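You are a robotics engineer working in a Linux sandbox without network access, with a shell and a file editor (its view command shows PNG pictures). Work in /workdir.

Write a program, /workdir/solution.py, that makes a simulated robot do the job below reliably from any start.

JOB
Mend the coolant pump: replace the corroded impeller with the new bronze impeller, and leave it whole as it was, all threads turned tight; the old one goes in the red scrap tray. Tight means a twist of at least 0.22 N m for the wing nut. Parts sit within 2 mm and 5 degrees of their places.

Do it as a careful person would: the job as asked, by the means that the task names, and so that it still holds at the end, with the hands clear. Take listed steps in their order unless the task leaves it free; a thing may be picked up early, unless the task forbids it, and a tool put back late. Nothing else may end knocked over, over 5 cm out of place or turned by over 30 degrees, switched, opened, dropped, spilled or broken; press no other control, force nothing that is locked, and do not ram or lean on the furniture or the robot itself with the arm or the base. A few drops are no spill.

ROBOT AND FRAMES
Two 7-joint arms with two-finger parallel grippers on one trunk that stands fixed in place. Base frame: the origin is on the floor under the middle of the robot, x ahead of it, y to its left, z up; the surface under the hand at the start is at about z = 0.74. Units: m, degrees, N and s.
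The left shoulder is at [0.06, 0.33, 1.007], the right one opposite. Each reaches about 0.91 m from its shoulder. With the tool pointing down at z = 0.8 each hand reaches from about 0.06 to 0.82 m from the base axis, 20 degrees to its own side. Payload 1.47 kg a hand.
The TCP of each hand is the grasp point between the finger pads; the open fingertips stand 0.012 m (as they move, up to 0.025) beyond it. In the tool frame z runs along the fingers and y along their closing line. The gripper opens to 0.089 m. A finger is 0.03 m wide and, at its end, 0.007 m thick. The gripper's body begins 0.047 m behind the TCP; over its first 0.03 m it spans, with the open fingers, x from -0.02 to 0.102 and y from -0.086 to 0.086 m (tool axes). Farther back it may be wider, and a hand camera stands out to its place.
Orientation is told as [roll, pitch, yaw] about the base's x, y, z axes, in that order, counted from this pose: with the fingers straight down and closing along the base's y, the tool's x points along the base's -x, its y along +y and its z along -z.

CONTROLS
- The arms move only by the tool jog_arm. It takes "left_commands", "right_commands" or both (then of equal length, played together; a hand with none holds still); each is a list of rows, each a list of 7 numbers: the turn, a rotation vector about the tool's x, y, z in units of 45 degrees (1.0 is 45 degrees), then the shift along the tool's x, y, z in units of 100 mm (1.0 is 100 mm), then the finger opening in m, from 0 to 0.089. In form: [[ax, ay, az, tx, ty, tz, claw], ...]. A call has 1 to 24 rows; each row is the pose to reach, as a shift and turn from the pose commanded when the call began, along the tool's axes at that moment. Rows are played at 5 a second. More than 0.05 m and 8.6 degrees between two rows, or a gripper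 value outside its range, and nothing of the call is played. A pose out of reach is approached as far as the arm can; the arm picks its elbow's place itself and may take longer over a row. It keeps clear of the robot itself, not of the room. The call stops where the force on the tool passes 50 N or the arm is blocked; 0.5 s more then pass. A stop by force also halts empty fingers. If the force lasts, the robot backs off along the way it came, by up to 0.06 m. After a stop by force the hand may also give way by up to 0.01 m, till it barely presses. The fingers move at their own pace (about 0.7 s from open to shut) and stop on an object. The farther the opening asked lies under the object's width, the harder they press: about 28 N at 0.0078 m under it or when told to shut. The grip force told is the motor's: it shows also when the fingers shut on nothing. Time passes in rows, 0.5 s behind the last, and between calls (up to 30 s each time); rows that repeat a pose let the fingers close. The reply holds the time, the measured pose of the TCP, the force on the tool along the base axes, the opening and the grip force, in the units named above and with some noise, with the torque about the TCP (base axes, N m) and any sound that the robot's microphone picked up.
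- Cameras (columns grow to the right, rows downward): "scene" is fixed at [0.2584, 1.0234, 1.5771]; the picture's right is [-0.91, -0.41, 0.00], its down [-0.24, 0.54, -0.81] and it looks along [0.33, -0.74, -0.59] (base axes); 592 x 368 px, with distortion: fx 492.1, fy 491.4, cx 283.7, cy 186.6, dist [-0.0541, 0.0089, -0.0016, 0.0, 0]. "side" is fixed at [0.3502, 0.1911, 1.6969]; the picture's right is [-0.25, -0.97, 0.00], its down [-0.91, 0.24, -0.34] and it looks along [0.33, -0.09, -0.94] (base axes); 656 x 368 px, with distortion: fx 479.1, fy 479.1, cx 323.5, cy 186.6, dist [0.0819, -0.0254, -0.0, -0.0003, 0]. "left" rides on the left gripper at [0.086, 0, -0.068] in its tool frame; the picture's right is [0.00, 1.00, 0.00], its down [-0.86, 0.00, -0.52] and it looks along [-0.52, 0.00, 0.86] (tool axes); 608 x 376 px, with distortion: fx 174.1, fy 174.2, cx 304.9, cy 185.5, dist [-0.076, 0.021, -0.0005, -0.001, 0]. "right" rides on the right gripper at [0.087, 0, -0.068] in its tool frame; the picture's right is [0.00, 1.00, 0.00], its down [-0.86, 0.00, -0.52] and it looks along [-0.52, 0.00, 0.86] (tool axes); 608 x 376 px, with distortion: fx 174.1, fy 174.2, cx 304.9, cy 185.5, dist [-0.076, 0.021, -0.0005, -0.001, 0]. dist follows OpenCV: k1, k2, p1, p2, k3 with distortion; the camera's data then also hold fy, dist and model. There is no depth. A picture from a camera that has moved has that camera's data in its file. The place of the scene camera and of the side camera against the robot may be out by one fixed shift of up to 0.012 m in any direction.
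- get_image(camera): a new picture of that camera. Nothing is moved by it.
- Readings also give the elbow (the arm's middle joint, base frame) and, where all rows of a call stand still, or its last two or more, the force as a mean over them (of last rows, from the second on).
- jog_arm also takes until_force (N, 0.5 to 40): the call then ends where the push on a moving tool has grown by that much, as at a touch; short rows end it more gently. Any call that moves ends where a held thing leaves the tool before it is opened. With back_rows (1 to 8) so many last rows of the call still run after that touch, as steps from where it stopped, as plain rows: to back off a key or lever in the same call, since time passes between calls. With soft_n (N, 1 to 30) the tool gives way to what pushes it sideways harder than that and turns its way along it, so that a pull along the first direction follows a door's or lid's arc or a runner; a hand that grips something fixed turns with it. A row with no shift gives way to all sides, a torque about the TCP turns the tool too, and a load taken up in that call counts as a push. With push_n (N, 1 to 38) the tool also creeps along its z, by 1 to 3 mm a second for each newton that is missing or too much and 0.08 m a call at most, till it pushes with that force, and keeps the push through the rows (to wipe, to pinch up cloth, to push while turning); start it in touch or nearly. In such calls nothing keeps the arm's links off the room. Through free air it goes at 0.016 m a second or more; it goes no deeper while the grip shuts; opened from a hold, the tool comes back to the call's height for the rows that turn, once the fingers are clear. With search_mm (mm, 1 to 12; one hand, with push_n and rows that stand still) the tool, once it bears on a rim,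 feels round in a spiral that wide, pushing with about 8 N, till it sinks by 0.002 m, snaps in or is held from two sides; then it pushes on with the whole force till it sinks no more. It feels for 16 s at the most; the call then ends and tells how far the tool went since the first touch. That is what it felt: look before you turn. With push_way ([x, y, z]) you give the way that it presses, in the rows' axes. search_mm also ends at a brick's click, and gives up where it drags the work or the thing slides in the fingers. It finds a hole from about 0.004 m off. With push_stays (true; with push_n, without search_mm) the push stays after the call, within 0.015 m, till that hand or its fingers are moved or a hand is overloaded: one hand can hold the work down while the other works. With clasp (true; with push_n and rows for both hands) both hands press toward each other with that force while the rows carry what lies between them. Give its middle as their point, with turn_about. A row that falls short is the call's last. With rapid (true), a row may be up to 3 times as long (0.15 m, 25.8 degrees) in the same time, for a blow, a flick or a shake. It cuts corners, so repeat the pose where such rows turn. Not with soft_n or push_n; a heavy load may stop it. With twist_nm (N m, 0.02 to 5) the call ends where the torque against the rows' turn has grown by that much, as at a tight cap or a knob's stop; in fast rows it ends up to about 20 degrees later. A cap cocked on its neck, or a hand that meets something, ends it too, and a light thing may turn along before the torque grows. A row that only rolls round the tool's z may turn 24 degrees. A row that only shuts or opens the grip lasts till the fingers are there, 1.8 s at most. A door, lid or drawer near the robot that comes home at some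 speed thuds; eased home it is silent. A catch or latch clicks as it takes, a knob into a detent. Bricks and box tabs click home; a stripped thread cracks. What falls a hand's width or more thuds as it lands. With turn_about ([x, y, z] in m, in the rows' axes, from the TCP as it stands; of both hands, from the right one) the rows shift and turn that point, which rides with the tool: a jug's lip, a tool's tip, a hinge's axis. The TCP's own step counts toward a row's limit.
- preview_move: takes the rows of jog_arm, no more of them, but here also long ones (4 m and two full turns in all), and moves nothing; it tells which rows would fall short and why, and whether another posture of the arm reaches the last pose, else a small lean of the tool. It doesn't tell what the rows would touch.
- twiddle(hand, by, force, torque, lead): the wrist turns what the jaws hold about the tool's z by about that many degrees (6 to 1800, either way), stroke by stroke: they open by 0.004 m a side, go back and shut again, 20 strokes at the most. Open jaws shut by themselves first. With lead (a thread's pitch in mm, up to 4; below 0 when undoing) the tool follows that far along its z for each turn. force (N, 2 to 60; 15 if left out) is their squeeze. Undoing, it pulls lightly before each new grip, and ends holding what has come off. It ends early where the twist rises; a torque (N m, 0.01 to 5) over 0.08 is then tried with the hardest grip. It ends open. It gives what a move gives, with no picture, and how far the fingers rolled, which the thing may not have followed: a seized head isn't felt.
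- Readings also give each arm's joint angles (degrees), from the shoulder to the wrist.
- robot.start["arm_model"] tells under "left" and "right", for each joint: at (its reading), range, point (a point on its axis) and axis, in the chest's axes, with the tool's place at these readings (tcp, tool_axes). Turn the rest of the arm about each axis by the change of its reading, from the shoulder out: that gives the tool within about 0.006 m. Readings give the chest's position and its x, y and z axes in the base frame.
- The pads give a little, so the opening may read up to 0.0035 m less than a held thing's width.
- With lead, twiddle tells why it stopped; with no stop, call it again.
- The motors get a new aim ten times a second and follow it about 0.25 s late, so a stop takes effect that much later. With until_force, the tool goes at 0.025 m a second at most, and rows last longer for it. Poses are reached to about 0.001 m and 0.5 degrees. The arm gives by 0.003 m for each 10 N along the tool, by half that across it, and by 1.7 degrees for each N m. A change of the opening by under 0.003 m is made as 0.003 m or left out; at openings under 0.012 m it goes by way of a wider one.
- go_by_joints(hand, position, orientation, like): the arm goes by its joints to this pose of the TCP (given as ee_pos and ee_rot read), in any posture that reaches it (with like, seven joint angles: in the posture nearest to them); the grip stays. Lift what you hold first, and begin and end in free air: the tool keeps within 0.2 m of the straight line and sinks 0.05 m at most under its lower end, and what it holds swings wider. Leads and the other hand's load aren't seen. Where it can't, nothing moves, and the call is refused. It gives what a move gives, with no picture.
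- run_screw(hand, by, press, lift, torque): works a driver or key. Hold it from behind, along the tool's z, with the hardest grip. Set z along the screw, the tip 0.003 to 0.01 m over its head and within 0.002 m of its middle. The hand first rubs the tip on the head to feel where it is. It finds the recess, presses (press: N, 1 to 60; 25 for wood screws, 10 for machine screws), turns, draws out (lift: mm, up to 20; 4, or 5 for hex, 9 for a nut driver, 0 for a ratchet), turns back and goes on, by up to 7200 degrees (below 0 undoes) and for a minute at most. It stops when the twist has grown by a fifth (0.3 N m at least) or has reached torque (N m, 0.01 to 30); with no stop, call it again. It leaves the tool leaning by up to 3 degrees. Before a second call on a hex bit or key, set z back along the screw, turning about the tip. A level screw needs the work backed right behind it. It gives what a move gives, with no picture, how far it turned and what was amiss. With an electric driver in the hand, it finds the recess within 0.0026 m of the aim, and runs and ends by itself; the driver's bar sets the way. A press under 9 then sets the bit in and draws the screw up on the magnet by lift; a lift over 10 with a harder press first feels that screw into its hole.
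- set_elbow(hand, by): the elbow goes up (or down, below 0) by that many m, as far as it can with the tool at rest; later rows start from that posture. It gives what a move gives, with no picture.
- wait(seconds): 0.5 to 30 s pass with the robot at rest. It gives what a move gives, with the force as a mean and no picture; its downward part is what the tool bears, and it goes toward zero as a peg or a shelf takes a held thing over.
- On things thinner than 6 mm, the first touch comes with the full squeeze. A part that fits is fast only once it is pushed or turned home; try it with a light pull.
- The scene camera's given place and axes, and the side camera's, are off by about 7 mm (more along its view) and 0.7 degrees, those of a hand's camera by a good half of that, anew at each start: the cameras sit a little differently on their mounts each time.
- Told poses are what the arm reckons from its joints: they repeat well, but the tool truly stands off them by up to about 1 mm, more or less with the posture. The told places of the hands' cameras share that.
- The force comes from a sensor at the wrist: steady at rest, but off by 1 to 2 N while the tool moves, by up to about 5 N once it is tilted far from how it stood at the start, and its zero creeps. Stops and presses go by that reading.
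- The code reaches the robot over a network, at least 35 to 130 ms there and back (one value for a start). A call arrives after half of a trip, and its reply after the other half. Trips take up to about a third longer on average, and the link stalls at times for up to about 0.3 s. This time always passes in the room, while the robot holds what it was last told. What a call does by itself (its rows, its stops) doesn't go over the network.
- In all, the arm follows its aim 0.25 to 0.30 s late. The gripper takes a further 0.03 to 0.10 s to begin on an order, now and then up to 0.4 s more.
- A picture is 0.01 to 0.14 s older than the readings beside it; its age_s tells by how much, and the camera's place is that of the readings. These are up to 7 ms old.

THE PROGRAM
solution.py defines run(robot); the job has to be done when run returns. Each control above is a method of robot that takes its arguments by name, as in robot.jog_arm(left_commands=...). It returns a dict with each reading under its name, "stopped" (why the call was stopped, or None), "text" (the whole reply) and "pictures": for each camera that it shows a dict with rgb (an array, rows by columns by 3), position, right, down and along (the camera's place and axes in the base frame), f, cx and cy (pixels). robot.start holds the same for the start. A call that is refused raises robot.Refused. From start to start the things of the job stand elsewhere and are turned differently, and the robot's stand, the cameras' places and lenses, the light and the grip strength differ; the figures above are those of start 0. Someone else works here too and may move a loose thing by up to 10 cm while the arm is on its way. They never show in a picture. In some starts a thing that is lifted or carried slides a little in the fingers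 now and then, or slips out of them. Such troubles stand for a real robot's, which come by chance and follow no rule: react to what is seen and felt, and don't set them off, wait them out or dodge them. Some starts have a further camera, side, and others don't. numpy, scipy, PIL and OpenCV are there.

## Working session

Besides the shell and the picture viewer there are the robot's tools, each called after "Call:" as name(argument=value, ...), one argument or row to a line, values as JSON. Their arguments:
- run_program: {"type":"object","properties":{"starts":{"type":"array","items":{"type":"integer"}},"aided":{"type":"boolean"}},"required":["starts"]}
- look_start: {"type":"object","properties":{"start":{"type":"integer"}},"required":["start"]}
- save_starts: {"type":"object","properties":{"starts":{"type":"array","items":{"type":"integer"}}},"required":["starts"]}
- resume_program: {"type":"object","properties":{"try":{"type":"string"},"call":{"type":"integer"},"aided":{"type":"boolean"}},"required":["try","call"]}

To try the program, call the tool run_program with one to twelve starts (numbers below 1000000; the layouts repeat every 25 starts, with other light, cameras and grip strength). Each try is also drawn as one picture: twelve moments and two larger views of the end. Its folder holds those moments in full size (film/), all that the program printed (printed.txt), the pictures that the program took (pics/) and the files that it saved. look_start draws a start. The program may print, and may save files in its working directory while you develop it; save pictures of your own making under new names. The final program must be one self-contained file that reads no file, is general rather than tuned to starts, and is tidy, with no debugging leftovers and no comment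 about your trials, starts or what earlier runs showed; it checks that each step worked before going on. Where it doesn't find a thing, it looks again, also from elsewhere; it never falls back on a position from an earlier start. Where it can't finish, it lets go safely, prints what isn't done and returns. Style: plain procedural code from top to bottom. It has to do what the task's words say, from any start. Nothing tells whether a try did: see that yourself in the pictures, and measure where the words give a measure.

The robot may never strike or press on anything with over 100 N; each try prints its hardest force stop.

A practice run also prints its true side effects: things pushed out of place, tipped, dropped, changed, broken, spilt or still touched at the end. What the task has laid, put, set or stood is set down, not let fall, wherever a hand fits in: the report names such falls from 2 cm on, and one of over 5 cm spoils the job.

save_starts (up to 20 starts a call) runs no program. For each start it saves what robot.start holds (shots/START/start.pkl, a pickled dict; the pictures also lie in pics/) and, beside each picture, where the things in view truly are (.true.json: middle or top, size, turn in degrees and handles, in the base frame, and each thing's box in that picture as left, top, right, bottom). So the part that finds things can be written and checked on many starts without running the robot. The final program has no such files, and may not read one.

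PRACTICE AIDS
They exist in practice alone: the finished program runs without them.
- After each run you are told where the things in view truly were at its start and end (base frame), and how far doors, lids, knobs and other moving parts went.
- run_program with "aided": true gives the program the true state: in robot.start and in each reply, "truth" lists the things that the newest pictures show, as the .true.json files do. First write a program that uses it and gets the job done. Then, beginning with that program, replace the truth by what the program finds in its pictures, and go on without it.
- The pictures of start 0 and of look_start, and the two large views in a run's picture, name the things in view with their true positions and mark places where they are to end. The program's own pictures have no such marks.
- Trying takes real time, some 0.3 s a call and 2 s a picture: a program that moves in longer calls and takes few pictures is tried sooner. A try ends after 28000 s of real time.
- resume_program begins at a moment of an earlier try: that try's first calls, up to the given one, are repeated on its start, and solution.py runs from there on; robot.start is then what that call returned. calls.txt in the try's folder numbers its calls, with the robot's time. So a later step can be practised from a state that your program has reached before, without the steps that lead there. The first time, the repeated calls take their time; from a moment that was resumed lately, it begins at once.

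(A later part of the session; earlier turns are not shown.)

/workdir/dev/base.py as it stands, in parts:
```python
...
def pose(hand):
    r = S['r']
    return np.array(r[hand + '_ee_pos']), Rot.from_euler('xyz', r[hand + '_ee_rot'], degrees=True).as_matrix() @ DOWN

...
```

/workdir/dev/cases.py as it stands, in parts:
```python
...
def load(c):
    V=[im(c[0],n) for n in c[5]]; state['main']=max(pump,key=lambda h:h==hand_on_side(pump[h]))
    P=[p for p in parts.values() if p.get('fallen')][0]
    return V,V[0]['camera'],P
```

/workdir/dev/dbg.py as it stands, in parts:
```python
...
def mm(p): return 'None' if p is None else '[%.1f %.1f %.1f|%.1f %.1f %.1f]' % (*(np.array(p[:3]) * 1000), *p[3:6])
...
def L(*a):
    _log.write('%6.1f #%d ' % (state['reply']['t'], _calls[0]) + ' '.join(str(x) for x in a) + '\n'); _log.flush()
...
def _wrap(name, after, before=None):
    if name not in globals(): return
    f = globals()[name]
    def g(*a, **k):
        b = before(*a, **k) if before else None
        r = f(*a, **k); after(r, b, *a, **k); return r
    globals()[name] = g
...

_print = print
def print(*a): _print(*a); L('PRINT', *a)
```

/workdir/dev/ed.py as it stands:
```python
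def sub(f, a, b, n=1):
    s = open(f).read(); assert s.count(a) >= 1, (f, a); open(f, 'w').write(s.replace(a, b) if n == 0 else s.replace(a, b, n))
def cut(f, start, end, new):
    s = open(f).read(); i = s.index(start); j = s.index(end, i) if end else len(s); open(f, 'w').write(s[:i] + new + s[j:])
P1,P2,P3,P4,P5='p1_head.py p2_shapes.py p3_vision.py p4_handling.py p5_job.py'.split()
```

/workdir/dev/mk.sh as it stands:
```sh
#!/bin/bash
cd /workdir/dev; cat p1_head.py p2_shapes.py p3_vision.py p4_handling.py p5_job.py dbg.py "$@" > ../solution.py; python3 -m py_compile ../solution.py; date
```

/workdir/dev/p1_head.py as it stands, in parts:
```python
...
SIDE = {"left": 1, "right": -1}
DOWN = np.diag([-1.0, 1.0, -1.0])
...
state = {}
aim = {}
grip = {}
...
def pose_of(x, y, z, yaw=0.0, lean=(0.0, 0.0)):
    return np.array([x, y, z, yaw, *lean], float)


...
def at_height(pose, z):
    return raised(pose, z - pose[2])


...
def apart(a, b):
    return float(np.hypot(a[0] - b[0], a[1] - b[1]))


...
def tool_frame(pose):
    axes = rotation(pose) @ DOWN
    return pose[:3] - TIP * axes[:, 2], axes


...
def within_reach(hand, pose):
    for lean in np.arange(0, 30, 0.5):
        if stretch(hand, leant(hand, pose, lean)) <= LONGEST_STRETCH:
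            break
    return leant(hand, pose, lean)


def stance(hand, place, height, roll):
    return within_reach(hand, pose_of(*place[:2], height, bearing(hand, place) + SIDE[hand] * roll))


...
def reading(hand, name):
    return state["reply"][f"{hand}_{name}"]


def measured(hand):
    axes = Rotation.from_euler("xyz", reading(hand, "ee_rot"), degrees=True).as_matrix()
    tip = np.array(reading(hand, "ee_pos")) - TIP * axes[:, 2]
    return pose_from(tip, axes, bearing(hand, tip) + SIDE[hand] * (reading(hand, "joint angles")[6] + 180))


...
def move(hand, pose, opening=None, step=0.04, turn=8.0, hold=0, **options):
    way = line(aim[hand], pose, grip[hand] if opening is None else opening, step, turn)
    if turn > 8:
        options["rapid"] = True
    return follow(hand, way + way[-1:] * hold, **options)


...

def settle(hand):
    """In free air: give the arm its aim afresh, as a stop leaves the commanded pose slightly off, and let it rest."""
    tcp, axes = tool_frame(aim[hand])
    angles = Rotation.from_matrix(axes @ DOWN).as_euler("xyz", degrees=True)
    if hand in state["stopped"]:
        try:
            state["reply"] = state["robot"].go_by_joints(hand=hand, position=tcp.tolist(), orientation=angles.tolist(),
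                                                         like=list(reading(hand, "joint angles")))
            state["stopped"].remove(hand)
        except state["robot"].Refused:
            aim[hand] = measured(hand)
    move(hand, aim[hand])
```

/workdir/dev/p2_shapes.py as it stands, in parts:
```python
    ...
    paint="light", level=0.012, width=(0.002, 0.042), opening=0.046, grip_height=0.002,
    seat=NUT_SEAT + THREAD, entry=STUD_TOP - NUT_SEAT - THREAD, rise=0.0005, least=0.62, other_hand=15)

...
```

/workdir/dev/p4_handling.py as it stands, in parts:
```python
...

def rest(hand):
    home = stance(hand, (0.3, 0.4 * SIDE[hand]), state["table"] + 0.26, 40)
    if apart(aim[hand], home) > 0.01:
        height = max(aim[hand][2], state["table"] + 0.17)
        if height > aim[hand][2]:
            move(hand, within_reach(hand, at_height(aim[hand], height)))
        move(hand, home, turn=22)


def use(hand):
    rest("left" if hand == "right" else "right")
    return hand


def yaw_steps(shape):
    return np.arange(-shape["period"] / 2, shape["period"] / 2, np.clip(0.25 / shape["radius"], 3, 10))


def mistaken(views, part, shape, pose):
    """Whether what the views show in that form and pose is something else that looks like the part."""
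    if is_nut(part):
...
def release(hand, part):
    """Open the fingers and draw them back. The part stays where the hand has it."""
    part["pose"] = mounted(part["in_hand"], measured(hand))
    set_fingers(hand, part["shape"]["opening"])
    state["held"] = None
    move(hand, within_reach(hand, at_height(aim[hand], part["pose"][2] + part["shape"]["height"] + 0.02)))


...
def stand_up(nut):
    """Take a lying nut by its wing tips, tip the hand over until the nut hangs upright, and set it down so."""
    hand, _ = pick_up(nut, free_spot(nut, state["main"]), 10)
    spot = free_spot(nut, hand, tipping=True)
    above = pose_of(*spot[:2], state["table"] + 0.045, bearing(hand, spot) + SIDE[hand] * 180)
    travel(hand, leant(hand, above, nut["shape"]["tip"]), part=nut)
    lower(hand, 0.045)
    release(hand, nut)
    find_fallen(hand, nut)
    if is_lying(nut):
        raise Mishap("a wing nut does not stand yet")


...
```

```bash
cd /workdir/runs; for s in 9 17; do grep -m2 -B9 'met something' 033_start$s/log.txt | grep -v '   fit\|look\|RECOVER' | cut -c1-220; echo; done; grep -h 'STANDING\|STOOD' 033_start*/log.txt | cut -c1-150 | head -50; grep -c TOPPLED 033_start*/log.txt; grep TROUBLE 033_start*/log.txt | cut -c1-200
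```

```text
 346.8 #160   FOUND wing nut [512.0 -39.0 739.7|2378.1 0.0 0.0] True [([0.509, -0.04, 0.748], -52.0, 90)]
 346.8 #160 STANDING [512.0 -39.0 739.7|2378.1 0.0 0.0] [1] [([0.509, -0.04, 0.748], -52.0, 90)]
 346.8 #160   plan wing nut [512.0 -39.0 739.7|2378.1 0.0 0.0] ('left', '[512.0 -39.0 743.3|218.1 16.0 -20.5]', '[464.0 60.0 743.6|-1.9 0.9 26.0]') cpu 0.6
 371.4 #163    !! jog_arm ['left hand out of reach, approached as far as the arm can: row 11 (row 11: joint 6, 7 at its end (1 is at the shoulder); short by 0']
 374.5 #164    !! jog_arm ['left hand out of reach, approached as far as the arm can: row 1 (row 1: joint 6, 7 at its end (1 is at the shoulder); short by 0.0']
 377.1 #167    !! jog_arm ['left hand out of reach, approached as far as the arm can: row 1 (row 1: joint 6, 7 at its end (1 is at the shoulder); short by 0.0']
 377.9 #168    !! jog_arm ['left hand out of reach, approached as far as the arm can: row 3 (row 3: joint 6, 7 at its end (1 is at the shoulder); short by 0.0']
 379.2 #168 PRINT the fingers met something beside the wing nut; trying again
--
 395.3 #179   FOUND wing nut [512.2 -38.8 739.9|2378.2 0.0 0.0] True [([0.509, -0.04, 0.748], -52.0, 90)]
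 395.3 #179 STANDING [512.2 -38.8 739.9|2378.2 0.0 0.0] [1] [([0.509, -0.04, 0.748], -52.0, 90)]
 395.3 #179   plan wing nut [512.2 -38.8 739.9|2378.2 0.0 0.0] ('left', '[512.2 -38.8 743.0|200.8 8.5 -22.4]', '[464.0 60.0 743.1|0.8 -0.3 24.0]') cpu 0.7
 420.5 #182    !! jog_arm ['left hand out of reach, approached as far as the arm can: row 11 (row 11: joint 6, 7 at its end (1 is at the shoulder); short by 0']
 424.1 #183    !! jog_arm ['left hand out of reach, approached as far as the arm can: row 1 (row 1: joint 6, 7 at its end (1 is at the shoulder); short by 0.0']
 427.5 #186    !! jog_arm ['left hand out of reach, approached as far as the arm can: row 1 (row 1: joint 6, 7 at its end (1 is at the shoulder); short by 0.0']
 428.4 #187    !! jog_arm ['left hand out of reach, approached as far as the arm can: row 4 (row 4: joint 6, 7 at its end (1 is at the shoulder); short by 0.0']
 429.8 #187 PRINT the fingers met something beside the wing nut; trying again

 379.6 #177   FOUND wing nut [516.7 -43.1 739.7|2025.9 0.0 0.0] True [([0.516, -0.042, 0.75], 137.0, 180)]
 379.6 #177 STANDING [516.7 -43.1 739.7|2025.9 0.0 0.0] [4] [([0.516, -0.042, 0.75], 137.0, 180)]
 379.6 #177   plan wing nut [516.7 -43.1 739.7|2025.9 0.0 0.0] ('left', '[516.7 -43.1 743.3|225.9 18.7 -18.1]', '[464.0 8.0 744.0|-4.1 1.9 25.9]') cpu 0.5
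 379.6 #178    !! jog_arm ['left hand out of reach, approached as far as the arm can: row 2 (row 2: joint 6 at its end (1 is at the shoulder); short by 0.004 ']
 400.6 #179    !! jog_arm ['left hand out of reach, approached as far as the arm can: row 2 (row 2: joint 6, 7 at its end (1 is at the shoulder); short by 0.0']
 403.4 #182    !! jog_arm ['left hand out of reach, approached as far as the arm can: row 1 (row 1: joint 6, 7 at its end (1 is at the shoulder); short by 0.0']
 404.3 #183    !! jog_arm ['left hand out of reach, approached as far as the arm can: row 1 (row 1: joint 6, 7 at its end (1 is at the shoulder); short by 0.0']
 405.4 #183 PRINT the fingers met something beside the wing nut; trying again
--
 424.7 #198   FOUND wing nut [515.4 -41.9 739.8|1846.6 0.0 0.0] True [([0.516, -0.042, 0.75], 137.0, 180)]
 424.7 #198 STANDING [515.4 -41.9 739.8|1846.6 0.0 0.0] [4] [([0.516, -0.042, 0.75], 137.0, 180)]
 424.7 #198   plan wing nut [515.4 -41.9 739.8|1846.6 0.0 0.0] ('left', '[515.4 -41.9 736.8|20.8 0.0 0.0]', '[464.0 8.0 737.4|0.8 0.0 0.0]') cpu 0.2
 450.0 #201    !! jog_arm ['left hand out of reach, approached as far as the arm can: row 11 (row 11: joint 6 at its end (1 is at the shoulder); short by 0.01']
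 453.2 #202    !! jog_arm ['left hand out of reach, approached as far as the arm can: row 5 (row 5: joint 6 at its end (1 is at the shoulder); short by 0.009 ']
 457.3 #205    !! jog_arm ['left hand out of reach, approached as far as the arm can: row 1 (row 1: joint 6 at its end (1 is at the shoulder); short by 0.012 ']
 458.7 #206    !! jog_arm ['left hand out of reach, approached as far as the arm can: row 6 (row 6: joint 6 at its end (1 is at the shoulder); short by 0.005 ']
 460.6 #206 PRINT the fingers met something beside the wing nut; trying again

 206.2 #103 STANDING [558.6 110.2 739.4|2044.6 0.0 0.0] [4] [([0.558, 0.108, 0.75], 155.0, 180)]
 284.8 #141 STANDING [576.3 419.1 738.7|2387.6 0.0 0.0] [1] [([0.574, 0.415, 0.748], -42.0, 90)]
 342.5 #176 STOOD [([0.557, 0.423, 0.75], -96.0, 0)]
 230.1 #103 STANDING [520.9 -50.1 739.9|2324.9 0.0 0.0] [1] [([0.516, -0.048, 0.748], 75.0, 90)]
 303.8 #138 STOOD [([0.42, -0.024, 0.75], -28.0, 0)]
 379.6 #177 STANDING [516.7 -43.1 739.7|2025.9 0.0 0.0] [4] [([0.516, -0.042, 0.75], 137.0, 180)]
 424.7 #198 STANDING [515.4 -41.9 739.8|1846.6 0.0 0.0] [4] [([0.516, -0.042, 0.75], 137.0, 180)]
 479.6 #220 STANDING [515.2 -41.9 739.8|1846.6 0.0 0.0] [4] [([0.516, -0.042, 0.75], 137.0, 180)]
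 534.9 #242 STANDING [515.2 -41.9 739.7|1666.5 0.0 0.0] [4] [([0.516, -0.042, 0.75], 137.0, 180)]
 582.8 #261 STANDING [514.9 -41.6 739.7|1666.7 0.0 0.0] [4] [([0.516, -0.042, 0.75], 137.0, 180)]
 633.4 #281 STANDING [515.0 -41.8 739.5|1486.7 0.0 0.0] [4] [([0.516, -0.042, 0.75], 137.0, 180)]
 692.0 #303 STANDING [514.9 -41.8 739.5|1306.7 0.0 0.0] [4] [([0.516, -0.042, 0.75], 137.0, 180)]
 742.3 #325 STANDING [515.2 -41.7 739.6|1126.7 0.0 0.0] [4] [([0.516, -0.042, 0.75], 137.0, 180)]
 792.7 #347 STANDING [515.1 -41.6 739.6|946.6 0.0 0.0] [4] [([0.516, -0.042, 0.75], 137.0, 180)]
 834.8 #366 STANDING [514.9 -41.6 739.2|766.6 0.0 0.0] [4] [([0.516, -0.042, 0.75], 137.0, 180)]
 887.1 #388 STANDING [515.0 -41.6 739.3|766.8 0.0 0.0] [4] [([0.516, -0.042, 0.75], 137.0, 180)]
 940.3 #410 STANDING [515.2 -41.8 739.6|766.6 0.0 0.0] [4] [([0.516, -0.042, 0.75], 137.0, 180)]
 209.3 #105 STANDING [520.2 -27.8 738.9|2117.8 0.0 0.0] [4] [([0.519, -0.027, 0.75], -132.0, 180)]
 251.7 #123 STANDING [520.4 -28.0 738.6|1938.1 0.0 0.0] [4] [([0.519, -0.027, 0.75], -132.0, 180)]
 291.0 #141 STANDING [520.3 -28.0 738.7|1758.1 0.0 0.0] [4] [([0.519, -0.027, 0.75], -132.0, 180)]
 334.7 #162 STANDING [518.4 -26.5 739.1|1769.5 0.0 0.0] [3] [([0.52, -0.028, 0.747], -120.0, 120)]
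 378.5 #184 STANDING [521.1 -25.6 737.9|1775.1 0.0 0.0] [2] [([0.523, -0.027, 0.748], -117.0, 97)]
 435.8 #210 STOOD [([0.482, 0.147, 0.75], 166.0, 0)]
 490.4 #243 STANDING [510.6 -81.7 739.4|1367.0 0.0 0.0] [4] [([0.509, -0.081, 0.75], -163.0, 180)]
 571.4 #284 STANDING [470.3 157.8 740.3|1278.6 0.0 0.0] [3] [([0.466, 0.157, 0.747], 109.0, 120)]
 643.3 #326 STANDING [483.9 157.8 740.6|1306.0 0.0 0.0] [3] [([0.481, 0.155, 0.747], 136.0, 120)]
 714.8 #368 STANDING [479.5 158.1 740.1|1309.6 0.0 0.0] [1] [([0.476, 0.155, 0.748], 140.0, 90)]
 761.6 #396 STOOD [([0.469, 0.142, 0.75], 123.0, 0)]
 807.4 #430 STANDING [500.1 -119.5 740.4|1536.4 0.0 0.0] [2] [([0.498, -0.115, 0.748], 6.0, 90)]
 862.4 #456 STOOD [([0.477, 0.144, 0.75], 166.0, 0)]
 246.0 #118 STANDING [534.1 56.3 739.7|2385.3 0.0 0.0] [1] [([0.53, 0.053, 0.748], -44.0, 90)]
 343.1 #168 STANDING [468.7 -36.5 739.9|2404.5 0.0 0.0] [2] [([0.468, -0.041, 0.748], -26.0, 90)]
 397.3 #197 STOOD [([0.434, -0.024, 0.75], -119.0, 0)]
 217.4 #103 STANDING [547.4 40.1 738.9|2102.3 0.0 0.0] [4] [([0.548, 0.04, 0.75], -147.0, 180)]
 301.5 #144 STANDING [451.7 37.9 740.3|2011.1 0.0 0.0] [1] [([0.448, 0.036, 0.748], 121.0, 90)]
 347.5 #172 STOOD [([0.432, 0.021, 0.75], 116.0, 0)]
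 407.3 #205 STANDING [555.1 28.5 738.9|1996.9 0.0 0.0] [1] [([0.551, 0.028, 0.748], 107.0, 90)]
 460.7 #235 STANDING [472.6 -24.8 739.4|1995.6 0.0 0.0] [1] [([0.469, -0.025, 0.748], 105.0, 90)]
 530.9 #270 STOOD [([0.425, 0.015, 0.75], 67.0, 0)]
 583.8 #303 STANDING [419.4 -5.9 739.2|2157.7 0.0 0.0] [2] [([0.424, -0.006, 0.748], -93.0, 90)]
 626.4 #329 STOOD [([0.433, 0.024, 0.75], 151.0, 0)]
 676.6 #362 STANDING [490.3 46.2 739.6|1937.9 0.0 0.0] [4] [([0.491, 0.047, 0.75], -132.0, 180)]
 740.9 #402 STANDING [440.8 24.3 740.4|2026.9 0.0 0.0] [2] [([0.437, 0.021, 0.748], -43.0, 90)]
 801.2 #439 STOOD [([0.428, 0.016, 0.75], -31.0, 0)]
 225.8 #104 STANDING [526.4 21.3 739.5|2265.3 0.0 0.0] [2] [([0.526, 0.025, 0.748], -166.0, 90)]
 346.8 #160 STANDING [512.0 -39.0 739.7|2378.1 0.0 0.0] [1] [([0.509, -0.04, 0.748], -52.0, 90)]
 395.3 #179 STANDING [512.2 -38.8 739.9|2378.2 0.0 0.0] [1] [([0.509, -0.04, 0.748], -52.0, 90)]
 446.9 #198 STANDING [512.2 -38.9 739.6|2378.1 0.0 0.0] [1] [([0.509, -0.04, 0.748], -52.0, 90)]
 500.2 #218 STANDING [512.2 -39.0 739.4|2378.2 0.0 0.0] [1] [([0.509, -0.04, 0.748], -52.0, 90)]
 556.4 #240 STANDING [511.9 -38.9 739.6|2378.1 0.0 0.0] [1] [([0.509, -0.04, 0.748], -52.0, 90)]
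033_start1/log.txt:2
033_start12/log.txt:2
033_start17/log.txt:2
033_start21/log.txt:3
033_start22/log.txt:1
033_start24/log.txt:4
033_start4/log.txt:4
033_start9/log.txt:1
033_start1/log.txt: 502.9 #240 TROUBLE the wing nut is nowhere to be seen [([0.588, 0.185, 0.756], -159.0, 90)]
033_start12/log.txt: 427.4 #170 TROUBLE the wing nut is nowhere to be seen [([0.617, 0.135, 0.758], 169.0, 180)]
033_start17/log.txt: 975.3 #418 TROUBLE too many attempts went wrong [([0.516, -0.042, 0.75], 137.0, 180)]
033_start22/log.txt: 377.4 #144 TROUBLE the wing nut is nowhere to be seen [([0.623, -0.132, 0.755], 76.0, 120)]
033_start24/log.txt: 653.7 #313 TROUBLE the wing nut is nowhere to be seen [([0.538, 0.104, 0.753], -163.0, 136)]
033_start9/log.txt: 908.6 #394 TROUBLE too many attempts went wrong [([0.439, -0.038, 0.748], -32.0, 90)]
```

```bash
cd /workdir/dev; grep -c 'out of reach' ../runs/031_start*/log.txt ../runs/030_start*/log.txt | tr '\n' ' '; grep -n 'out of reach' ../runs/033_start17/log.txt | head -4 | cut -c1-200; cat > e22.py <<'E'
def run(robot):
    state.update(robot=robot, reply=robot.start, table=0.74, held=None, stopped=set(SIDE))
    for h in SIDE: aim[h] = measured(h); grip[h] = 0.05
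    def pr(tag): _print(tag, mm(measured('left')), reading('left', 'joint angles'), reading('left', 'elbow'), [l[:300] for l in state['reply']['text'].split('\n') if 'reach' in l or 'allow' in l])
    pr('start')
    target = pose_of(0.515, -0.042, 0.80, 20.8)
    move(hand := 'left', target, turn=22); pr('moved')
    state['reply'] = robot.set_elbow(hand='left', by=0.3); pr('elbow')
    move('left', target, turn=22); pr('moved')
    rest('left'); pr('rest')
    state['reply'] = robot.set_elbow(hand='left', by=0.3); pr('elbow')
    move('left', target, turn=22); pr('moved')
E
./mk.sh e22.py; python3 - <<'E'
import pickle
r=pickle.load(open('/workdir/shots/0/start.pkl','rb'))
for h in ('left','right'):
    m=r['arm_model'][h]
    print([ (j['range']) for j in m['joints']] if 'joints' in m else m)
E
```

```text
../runs/031_start100/log.txt:0 ../runs/031_start101/log.txt:0 ../runs/031_start102/log.txt:0 ../runs/031_start103/log.txt:0 ../runs/031_start104/log.txt:0 ../runs/031_start105/log.txt:0 ../runs/031_start106/log.txt:0 ../runs/031_start107/log.txt:0 ../runs/031_start108/log.txt:0 ../runs/031_start109/log.txt:0 ../runs/031_start110/log.txt:0 ../runs/031_start111/log.txt:0 ../runs/030_start1/log.txt:0 ../runs/030_start11/log.txt:0 ../runs/030_start12/log.txt:0 ../runs/030_start13/log.txt:7 ../runs/030_start14/log.txt:0 ../runs/030_start15/log.txt:0 ../runs/030_start16/log.txt:0 ../runs/030_start4/log.txt:0 ../runs/030_start5/log.txt:0 ../runs/030_start6/log.txt:0 ../runs/030_start8/log.txt:0 ../runs/030_start9/log.txt:0 158: 333.6 #159    !! jog_arm ['left hand out of reach, approached as far as the arm can: row 3 (row 3: joint 6, 7 at its end (1 is at the shoulder); short by 0.0']
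200: 337.1 #163    !! jog_arm ['left hand out of reach, approached as far as the arm can: row 2 (row 2: joint 6, 7 at its end (1 is at the shoulder); short by 0.0']
201: 367.1 #164    !! jog_arm ['left hand out of reach, approached as far as the arm can: row 6 (row 6: joint 6 at its end (1 is at the shoulder); short by 0.003 ']
203: 372.3 #169    !! jog_arm ['left hand out of reach, approached as far as the arm can: row 1 (row 1: joint 6 at its end (1 is at the shoulder); short by 0.007 ']
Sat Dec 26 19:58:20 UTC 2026
{'at': [83.55, -41.13, -46.04, 119.47, -28.44, 91.5, -135.16], 'range': [[-175.0, 175.0], [-116.0, 118.0], [-175.0, 175.0], [-3.0, 181.0], [-175.0, 175.0], [-95.0, 178.0], [-175.0, 175.0]], 'point': [[0.06, 0.33, 0.0], [0.06, 0.33, 0.0], [0.0383, 0.5215, 0.2207], [0.079, 0.4985, 0.2447], [0.3467, 0.2849, 0.3222], [0.3467, 0.2849, 0.3222], [0.401, 0.2316, 0.2252]], 'axis': [[0.0, 0.0, -1.0], [0.9937, 0.1124, 0.0], [0.0739, -0.6537, -0.7532], [0.6289, 0.6167, -0.4735], [-0.7102, 0.7035, -0.0271], [0.7037, 0.7105, 0.0029], [-0.0027, -0.0014, 1.0]], 'slides': [False, False, False, False, False, False, False], 'tcp': [0.4014, 0.2318, 0.0754], 'tool_axes': [[-1.0, -0.002, -0.0027], [-0.002, 1.0, 0.0013], [0.0027, 0.0014, -1.0]]}
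{'at': [46.88, -15.47, -8.84, 109.07, -2.36, 86.2, -141.49], 'range': [[-175.0, 175.0], [-116.0, 118.0], [-175.0, 175.0], [-3.0, 181.0], [-175.0, 175.0], [-95.0, 178.0], [-175.0, 175.0]], 'point': [[0.06, -0.33, 0.0], [0.06, -0.33, 0.0], [0.0066, -0.3871, 0.2824], [0.0466, -0.3561, 0.2962], [0.32, -0.1426, 0.351], [0.32, -0.1426, 0.351], [0.3796, -0.0953, 0.254]], 'axis': [[0.0, 0.0, 1.0], [-0.7299, 0.6835, 0.0], [-0.1824, -0.1947, 0.9638], [-0.62, 0.7836, 0.041], [0.7808, 0.6213, -0.0658], [-0.6226, 0.7825, -0.0002], [0.0004, 0.0001, -1.0]], 'slides': [False, False, False, False, False, False, False], 'tcp': [0.3796, -0.0953, 0.1042], 'tool_axes': [[-1.0, -0.0001, -0.0004], [-0.0001, 1.0, 0.0001], [0.0004, 0.0001, -1.0]]}
```

Call:
resume_program(
  try="033_start17",
  call=198,
)

```text
start 17: the program ran to its end; ended at 438 s after 7 calls; force stops 0; side effects: none; picture: runs/034_start17/film.png
truly, at the start (base frame, m): bronze impeller middle [0.596, 0.279, 0.754], turned -94.0 degrees; pump cover middle [0.621, 0.03, 0.824], turned -90.0 degrees; wing nut middle [0.676, 0.03, 0.822], turned -90.0 degrees; wing nut middle [0.577, 0.087, 0.822], turned -90.0 degrees; wing nut middle [0.577, -0.027, 0.822], turned -90.0 degrees; corroded impeller middle [0.61, 0.03, 0.797], turned -90.0 degrees; scrap top [0.527, -0.212, 0.744], turned -117.0 degrees; red scrap tray middle [0.527, -0.212, 0.755], turned -117.0 degrees
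truly, at the end (base frame, m): bronze impeller middle [0.596, 0.279, 0.754], turned -94.0 degrees; pump cover middle [0.621, 0.03, 0.824], turned -90.0 degrees; wing nut middle [0.676, 0.03, 0.822], turned -90.0 degrees; wing nut middle [0.516, -0.042, 0.75], turned 137.0 degrees; wing nut middle [0.577, -0.027, 0.822], turned -90.0 degrees; corroded impeller middle [0.61, 0.03, 0.797], turned -90.0 degrees; scrap top [0.527, -0.212, 0.744], turned -117.0 degrees; red scrap tray middle [0.527, -0.212, 0.755], turned -117.0 degrees; leaflet middle [0.895, 0.119, 0.873], turned -93.0 degrees
start [298.5 399.2 1000.6|56.4 -0.2 0.1] [104.3, 23.6, -137.1, 123.7, -163.5, -74.9, 16.7] [0.0741, 0.2419, 1.2909] []
moved [453.4 84.2 856.5|31.0 0.2 -0.1] [69.3, 47.2, -63.1, 89.7, -136.3, -70.6, 29.6] [0.186, 0.1299, 1.1891] ['left hand out of reach, approached as far as the arm can: row 11 (row 11: the arm would meet the other arm; short by 0.038 m and 3.0 degrees)', "left joints allow a turn about the tool's z of: [0.0, -160.0]"]
elbow [453.6 84.6 856.7|31.0 0.2 -0.1] [69.3, 47.2, -63.1, 89.7, -136.3, -70.7, 29.6] [0.1859, 0.1301, 1.1882] ['left hand out of reach, approached as far as the arm can: row 1']
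moved [453.6 84.6 856.7|31.0 0.2 -0.1] [69.3, 47.2, -63.1, 89.7, -136.3, -70.7, 29.6] [0.1859, 0.1301, 1.1882] ['left hand out of reach, approached as far as the arm can: row 1 (row 1: the arm would meet the other arm; short by 0.038 m and 3.0 degrees)', "left joints allow a turn about the tool's z of: [0.0, -160.0]"]
rest [299.4 400.0 999.9|56.2 0.1 -0.1] [104.6, 23.4, -137.1, 123.7, -163.7, -74.5, 16.7] [0.074, 0.2421, 1.2911] ["left joints allow a turn about the tool's z of: [200.0, -200.0]"]
elbow [300.0 399.7 999.7|56.1 0.2 0.1] [114.5, 20.1, -142.8, 123.2, -167.7, -73.4, 22.5] [0.063, 0.2611, 1.297] ['left hand out of reach, approached as far as the arm can: row 1']
moved [453.0 84.0 856.1|31.1 -0.1 0.2] [67.9, 46.0, -60.6, 89.3, -138.0, -70.0, 30.8] [0.1881, 0.135, 1.1922] ['left hand out of reach, approached as far as the arm can: row 11 (row 11: the arm would meet the other arm; short by 0.038 m and 3.0 degrees)', "left joints allow a turn about the tool's z of: [0.0, -160.0]"]
```

```bash
cd /workdir/dev; cat > /tmp/edit.py <<'E'
exec(open('ed.py').read())
cut(P1,'def settle(',None,'''def go_by_joints(hand, pose, like):
    """Go to a pose in the posture nearest to those joint angles."""
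    tcp, axes = tool_frame(pose)
    angles = Rotation.from_matrix(axes @ DOWN).as_euler("xyz", degrees=True)
    try:
        state["reply"] = state["robot"].go_by_joints(
            hand=hand, position=tcp.tolist(), orientation=angles.tolist(), like=list(like))
        aim[hand] = pose.copy()
        state["stopped"].discard(hand)
    except state["robot"].Refused:
        aim[hand] = measured(hand)


def settle(hand):
    """In free air: give the arm its aim afresh, as a stop leaves the commanded pose slightly off, and let it rest."""
    if hand in state["stopped"]:
        go_by_joints(hand, aim[hand], reading(hand, "joint angles"))
    move(hand, aim[hand])


def wrist_flipped(hand):
    """Whether the wrist has swung through its straight position, from where it cannot turn as planned."""
    return reading(hand, "joint angles")[5] < 0
''')
cut(P4,'def rest(','def yaw_steps(','''def rest(hand):
    home = stance(hand, (0.3, 0.4 * SIDE[hand]), state["table"] + 0.26, 40)
    if apart(aim[hand], home) > 0.01:
        height = max(aim[hand][2], state["table"] + 0.17)
        if height > aim[hand][2]:
            move(hand, within_reach(hand, at_height(aim[hand], height)))
        move(hand, home, turn=22)
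    if wrist_flipped(hand):
        go_by_joints(hand, home, state["robot"].start[f"{hand}_joint angles"])


def use(hand):
    """Get the other arm out of the way, and this one ready."""
    rest("left" if hand == "right" else "right")
    if wrist_flipped(hand):
        rest(hand)
    return hand


''')
sub(P4,'''    release(hand, nut)
    find_fallen''','''    release(hand, nut)
    rest(hand)
    find_fallen''')
sub('dbg.py',"_print = print","_wrap('go_by_joints', lambda r, b, hand, pose, like: b[5] < 0 and L('  UNFLIP', b, reading(hand, 'joint angles'), mm(measured(hand))), lambda hand, *a: list(reading(hand, 'joint angles')))\n_print = print")
E
python3 /tmp/edit.py; grep -A200 '^ *5[0-9][0-9].*TOPPLED' ../runs/033_start24/log.txt | tail -150 | grep -E 'fit' | awk '$NF>0.5' | cut -c1-140 | head -20; cat > e22.py <<'E'
def run(robot):
    class R:
        def __getattr__(s, k): return getattr(robot, k)
    r = R(); r.start = pickle.load(open('/workdir/shots/17/start.pkl', 'rb'))
    state.update(robot=r, reply=robot.start, table=0.74, held=None, stopped=set(SIDE))
    for h in SIDE: aim[h] = measured(h); grip[h] = 0.05
    def pr(tag): _print(tag, mm(measured('left')), reading('left', 'joint angles'), reading('left', 'elbow'), [l[:300] for l in state['reply']['text'].split('\n') if 'reach' in l or 'allow' in l])
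    pr('start')
    use('left'); pr('used')
    target = pose_of(0.515, -0.042, 0.80, 20.8)
    move(hand := 'left', target, turn=22); pr('moved')
E
ls ../shots | tr '\n' ' '; ./mk.sh e22.py
```

```text
 570.0 #285      fit wing nut [540.0 70.8 740.8|1977.8 -0.0 0.0] d [-0.  -0.2  0.6] q 0.51 
 593.8 #295      fit wing nut [535.4 114.3 740.5|2130.1 0.0 0.0] d [-1.6 -0.7  0.3] q 0.53 
 593.8 #295      fit wing nut [537.7 97.7 740.1|2161.2 0.0 -0.0] d [-0.3 -2.3 -0.1] q 0.58 
 593.8 #295      fit wing nut [542.7 89.2 740.1|1909.0 0.0 -0.0] d [ 0.7 -0.8 -0.1] q 0.51 
 593.8 #295      fit wing nut [540.1 65.8 740.2|2149.6 0.0 -0.0] d [ 0.1 -1.2 -0. ] q 0.53 
 593.8 #295      fit wing nut [543.0 65.4 740.2|2159.5 0.0 0.0] d [ 3.  -0.6  0. ] q 0.60 
 623.9 #304      fit wing nut [535.6 114.3 740.5|2131.3 -0.0 0.0] d [-0.4 -0.7  0.3] q 0.53 
 623.9 #304      fit wing nut [541.3 45.9 740.1|2156.4 -0.0 0.0] d [ 3.3 -0.1 -0.2] q 0.51 
 623.9 #304      fit wing nut [542.9 65.4 740.3|2159.8 -0.0 0.0] d [ 2.9 -2.6  0.1] q 0.53 
 623.9 #304      fit wing nut [537.3 97.6 740.1|1980.8 -0.0 -0.0] d [ 0.3 -1.4 -0.1] q 0.52 
0 1 10 11 12 13 14 15 16 17 18 19 2 20 21 22 23 24 25 26 27 28 29 3 30 31 32 33 34 35 36 37 38 39 4 5 6 7 8 9 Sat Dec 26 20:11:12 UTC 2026
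```

Call:
resume_program(
  try="033_start17",
  call=198,
)

```text
start 17: the program ran to its end; ended at 434 s after 4 calls; force stops 0; side effects: none; picture: runs/035_start17/film.png
truly, at the start (base frame, m): bronze impeller middle [0.596, 0.279, 0.754], turned -94.0 degrees; pump cover middle [0.621, 0.03, 0.824], turned -90.0 degrees; wing nut middle [0.676, 0.03, 0.822], turned -90.0 degrees; wing nut middle [0.577, 0.087, 0.822], turned -90.0 degrees; wing nut middle [0.577, -0.027, 0.822], turned -90.0 degrees; corroded impeller middle [0.61, 0.03, 0.797], turned -90.0 degrees; scrap top [0.527, -0.212, 0.744], turned -117.0 degrees; red scrap tray middle [0.527, -0.212, 0.755], turned -117.0 degrees
truly, at the end (base frame, m): bronze impeller middle [0.596, 0.279, 0.754], turned -94.0 degrees; pump cover middle [0.621, 0.03, 0.824], turned -90.0 degrees; wing nut middle [0.676, 0.03, 0.822], turned -90.0 degrees; wing nut middle [0.516, -0.042, 0.75], turned 137.0 degrees; wing nut middle [0.577, -0.027, 0.822], turned -90.0 degrees; corroded impeller middle [0.61, 0.03, 0.797], turned -90.0 degrees; scrap top [0.527, -0.212, 0.744], turned -117.0 degrees; red scrap tray middle [0.527, -0.212, 0.755], turned -117.0 degrees; leaflet middle [0.895, 0.119, 0.873], turned -93.0 degrees
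start [298.5 399.1 1000.6|56.4 -0.2 0.1] [104.3, 23.6, -137.1, 123.7, -163.5, -74.9, 16.7] [0.0739, 0.2422, 1.291] []
used [298.5 399.0 1000.6|56.4 -0.2 0.1] [104.3, 23.7, -137.1, 123.7, -163.5, -74.9, 16.7] [0.0741, 0.2409, 1.2909] ["right joints allow a turn about the tool's z of: [360.0, -130.0]"]
moved [506.8 -24.7 805.5|22.3 0.2 -0.1] [46.1, 78.0, -57.5, 23.7, -124.6, -88.8, 48.6] [0.295, 0.1501, 1.04] ['left hand out of reach, approached as far as the arm can: row 14 (row 14: the arm is stretched; short by 0.02 m and 1.0 degrees)', "left joints allow a turn about the tool's z of: [220.0, -130.0]"]
```

```bash
cd /workdir/dev; sed -i 's/least=0.62/least=0.65/' p2_shapes.py; cat > e22.py <<'E'
def run(robot):
    S = pickle.load(open('/workdir/shots/17/start.pkl', 'rb'))
    state.update(robot=robot, reply=robot.start, table=0.74, held=None, stopped=set(SIDE))
    for h in SIDE: aim[h] = measured(h); grip[h] = 0.05
    def pr(tag): _print(tag, mm(measured('left')), reading('left', 'joint angles'), reading('left', 'elbow'), [l[:300] for l in state['reply']['text'].split('\n') if 'reach' in l or 'allow' in l])
    pr('start'); rest('right'); _print(S['left_joint angles'], reading('right', 'joint angles'))
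    for home in (stance('left', (0.3, 0.4), 1.0, 40), stance('left', (0.4, 0.35), 1.05, 40), stance('left', (0.45, 0.35), 1.1, 180)):
        move('left', home, turn=22); pr('moved')
        tcp, axes = tool_frame(home)
        angles = Rotation.from_matrix(axes @ DOWN).as_euler("xyz", degrees=True)
        try:
            state['reply'] = robot.go_by_joints(hand='left', position=tcp.tolist(), orientation=angles.tolist(), like=list(S['left_joint angles'])); pr('ok'); break
        except robot.Refused as e: _print('refused', e)
E
./mk.sh e22.py
```

```text
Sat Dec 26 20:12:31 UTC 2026
```

Call:
resume_program(
  try="033_start17",
  call=198,
)

```text
start 17: the program ran to its end; ended at 437 s after 4 calls; force stops 0; side effects: none; picture: runs/036_start17/film.png
truly, at the start (base frame, m): bronze impeller middle [0.596, 0.279, 0.754], turned -94.0 degrees; pump cover middle [0.621, 0.03, 0.824], turned -90.0 degrees; wing nut middle [0.676, 0.03, 0.822], turned -90.0 degrees; wing nut middle [0.577, 0.087, 0.822], turned -90.0 degrees; wing nut middle [0.577, -0.027, 0.822], turned -90.0 degrees; corroded impeller middle [0.61, 0.03, 0.797], turned -90.0 degrees; scrap top [0.527, -0.212, 0.744], turned -117.0 degrees; red scrap tray middle [0.527, -0.212, 0.755], turned -117.0 degrees
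truly, at the end (base frame, m): bronze impeller middle [0.596, 0.279, 0.754], turned -94.0 degrees; pump cover middle [0.621, 0.03, 0.824], turned -90.0 degrees; wing nut middle [0.676, 0.03, 0.822], turned -90.0 degrees; wing nut middle [0.516, -0.042, 0.75], turned 137.0 degrees; wing nut middle [0.577, -0.027, 0.822], turned -90.0 degrees; corroded impeller middle [0.61, 0.03, 0.797], turned -90.0 degrees; scrap top [0.527, -0.212, 0.744], turned -117.0 degrees; red scrap tray middle [0.527, -0.212, 0.755], turned -117.0 degrees
start [298.5 399.1 1000.6|56.4 -0.2 0.1] [104.3, 23.6, -137.1, 123.7, -163.5, -74.9, 16.7] [0.0739, 0.2422, 1.291] []
[39.7, -14.9, -14.2, 119.3, -3.8, 75.2, -153.1] [30.9, -56.7, -30.3, 143.4, -24.8, 89.4, -110.3]
moved [300.5 399.9 1000.5|56.5 0.0 -0.4] [104.2, 23.8, -137.1, 123.7, -163.3, -74.5, 16.5] [0.0741, 0.2409, 1.2909] ["left joints allow a turn about the tool's z of: [200.0, -200.0]"]
ok [300.3 399.9 999.7|56.4 0.0 -0.1] [15.1, -50.9, -21.2, 144.6, -16.4, 84.4, -120.7] [-0.1251, 0.3992, 1.2298] []
```

```bash
cd /workdir/dev; ls; wc -l p*.py dbg.py; cat mk.sh; cat p1_head.py
```

```text
a1.py
a2.py
a3.py
a4.py
a5.py
a6.py
a7.py
bak1
bak2
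bak3
bak4
bak5
bak6
base.py
cal.py
cases.py
dbg.py
e1.py
e10.py
e11.py
e12.py
e13.py
e14.py
e15.py
e16.py
e17.py
e18.py
e19.py
e2.py
e20.py
e21.py
e22.py
e3.py
e4.py
e5.py
e6.py
e7.py
e8.py
e9.py
ed.py
inj.py
m1.py
m1b.py
m2.py
mk.sh
mounts.pkl
off.py
p1_head.py
p2_shapes.py
p3_vision.py
p4_handling.py
p5_job.py
res.sh
t.py
t_survey.py
tplan.py
v0.py
v1.py
vw.py
  202 p1_head.py
  124 p2_shapes.py
  209 p3_vision.py
  437 p4_handling.py
  278 p5_job.py
   70 dbg.py
 1320 total
#!/bin/bash
cd /workdir/dev; cat p1_head.py p2_shapes.py p3_vision.py p4_handling.py p5_job.py dbg.py "$@" > ../solution.py; python3 -m py_compile ../solution.py; date
"""Replace the impeller of the coolant pump.

A pose is [x, y, z, yaw, lean about x, lean about y] in the base frame (m, degrees). For a part it tells
the middle of its foot, for a hand the point between its closed fingertips.
"""
import cv2
import numpy as np
from scipy.spatial.transform import Rotation

# ------------------------------------------------------------------------------------------------ robot

SIDE = {"left": 1, "right": -1}
DOWN = np.diag([-1.0, 1.0, -1.0])
TIP = 0.025                     # closed fingertips beyond the TCP
ROLL_RANGE = (30.0, 320.0)      # usable turn of the wrist, counted from "camera toward the shoulder"
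LONGEST_STRETCH = 0.638         # shoulder to wrist, a little short of the straight arm

state = {}
aim = {}
grip = {}
mount = {}


class Mishap(Exception):
    """One attempt at a step went wrong; it can be tried again."""


class Trouble(Exception):
    """A step of the job cannot be done."""


def pose_of(x, y, z, yaw=0.0, lean=(0.0, 0.0)):
    return np.array([x, y, z, yaw, *lean], float)


def raised(pose, by):
    return pose + [0, 0, by, 0, 0, 0]


def at_height(pose, z):
    return raised(pose, z - pose[2])


def rotation(pose):
    lean = Rotation.from_rotvec([pose[4], pose[5], 0], degrees=True)
    return (lean * Rotation.from_euler("z", pose[3], degrees=True)).as_matrix()


def nearest_angle(angle, near, period=360.0):
    return angle + period * np.round((near - angle) / period)


def pose_from(position, axes, near_yaw):
    hinge = np.cross([0, 0, 1], axes[:, 2])
    sine = max(np.linalg.norm(hinge), 1e-12)
    lean = hinge / sine * np.degrees(np.arctan2(sine, axes[2, 2]))
    flat = Rotation.from_rotvec(-lean, degrees=True).as_matrix() @ axes
    return pose_of(*position, nearest_angle(np.degrees(np.arctan2(flat[1, 0], flat[0, 0])), near_yaw), lean[:2])


def carried(pose, start, end):
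    """Where pose goes when the frame that it is fixed to goes from start to end."""
    turn = rotation(end) @ rotation(start).T
    return pose_from(end[:3] + turn @ (pose[:3] - start[:3]), turn @ rotation(pose), pose[3] + end[3] - start[3])


def mounted(local, pose):
    return carried(local, np.zeros(6), pose)


def placed(points, pose):
    return points @ rotation(pose).T + pose[:3]


def apart(a, b):
    return float(np.hypot(a[0] - b[0], a[1] - b[1]))


def tilt(pose):
    return float(np.hypot(pose[4], pose[5]))


def shoulder(hand):
    return np.array([0.06, 0.33 * SIDE[hand], 1.007])


def hand_on_side(place):
    return "left" if place[1] > 0 else "right"


def bearing(hand, place):
    return np.degrees(np.arctan2(place[1] - shoulder(hand)[1], place[0] - shoulder(hand)[0]))


def tool_frame(pose):
    axes = rotation(pose) @ DOWN
    return pose[:3] - TIP * axes[:, 2], axes


def stretch(hand, pose):
    tcp, axes = tool_frame(pose)
    arm = tcp - 0.247 * axes[:, 2] - shoulder(hand)
    along = arm @ axes[:, 2]
    return np.hypot(along, np.sqrt(arm @ arm - along ** 2) - 0.076)


def leant(hand, pose, by):
    """The pose with its fingers leant away from the shoulder."""
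    angle = np.radians(bearing(hand, pose))
    return pose + [0, 0, 0, 0, by * np.sin(angle), -by * np.cos(angle)]


def within_reach(hand, pose):
    for lean in np.arange(0, 30, 0.5):
        if stretch(hand, leant(hand, pose, lean)) <= LONGEST_STRETCH:
            break
    return leant(hand, pose, lean)


def stance(hand, place, height, roll):
    return within_reach(hand, pose_of(*place[:2], height, bearing(hand, place) + SIDE[hand] * roll))


def roll_of(hand, pose):
    return SIDE[hand] * (pose[3] - bearing(hand, pose))


def reading(hand, name):
    return state["reply"][f"{hand}_{name}"]


def measured(hand):
    axes = Rotation.from_euler("xyz", reading(hand, "ee_rot"), degrees=True).as_matrix()
    tip = np.array(reading(hand, "ee_pos")) - TIP * axes[:, 2]
    return pose_from(tip, axes, bearing(hand, tip) + SIDE[hand] * (reading(hand, "joint angles")[6] + 180))


def follow(hand, way, **options):
    """Play (pose, opening) steps. Tells whether the hand went all the way."""
    for first in range(0, len(way), 24):
        steps = way[first:first + 24]
        origin, axes = tool_frame(aim[hand])
        rows = []
        for pose, opening in steps:
            tcp, to_axes = tool_frame(pose)
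            turn = Rotation.from_matrix(axes.T @ to_axes).as_rotvec(degrees=True) / 45
            rows.append([float(v) for v in (*turn, *(axes.T @ (tcp - origin) * 10), opening)])
        reply = state["reply"] = state["robot"].jog_arm(**{hand + "_commands": rows}, **options)
        aim[hand], grip[hand] = steps[-1][0].copy(), steps[-1][1]
        if reply["stopped"] or "push_n" in options or "out of reach" in reply["text"]:
            aim[hand] = measured(hand)
            state["stopped"].add(hand)
            return False
    return True


def line(start, end, opening, step, turn):
    count = int(max(1, np.ceil(np.linalg.norm(end[:3] - start[:3]) / step - 1e-6),
                    np.ceil(np.linalg.norm(end[3:] - start[3:]) / turn - 1e-6)))
    return [(start + (end - start) * k / count, opening) for k in range(1, count + 1)]


def move(hand, pose, opening=None, step=0.04, turn=8.0, hold=0, **options):
    way = line(aim[hand], pose, grip[hand] if opening is None else opening, step, turn)
    if turn > 8:
        options["rapid"] = True
    return follow(hand, way + way[-1:] * hold, **options)


def set_fingers(hand, opening):
    follow(hand, [(aim[hand], opening)])
    return reading(hand, "opening")


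def lower(hand, by, force=3.0, step=0.001):
    """Go straight down. Tells whether something was touched on the way."""
    return not move(hand, raised(aim[hand], -by), step=step, until_force=force)


def go_by_joints(hand, pose, like):
    """Go to a pose in the posture nearest to those joint angles."""
    tcp, axes = tool_frame(pose)
    angles = Rotation.from_matrix(axes @ DOWN).as_euler("xyz", degrees=True)
    try:
        state["reply"] = state["robot"].go_by_joints(
            hand=hand, position=tcp.tolist(), orientation=angles.tolist(), like=list(like))
        aim[hand] = pose.copy()
        state["stopped"].discard(hand)
    except state["robot"].Refused:
        aim[hand] = measured(hand)


def settle(hand):
    """In free air: give the arm its aim afresh, as a stop leaves the commanded pose slightly off, and let it rest."""
    if hand in state["stopped"]:
        go_by_joints(hand, aim[hand], reading(hand, "joint angles"))
    move(hand, aim[hand])


def wrist_flipped(hand):
    """Whether the wrist has swung through its straight position, from where it cannot turn as planned."""
    return reading(hand, "joint angles")[5] < 0
```

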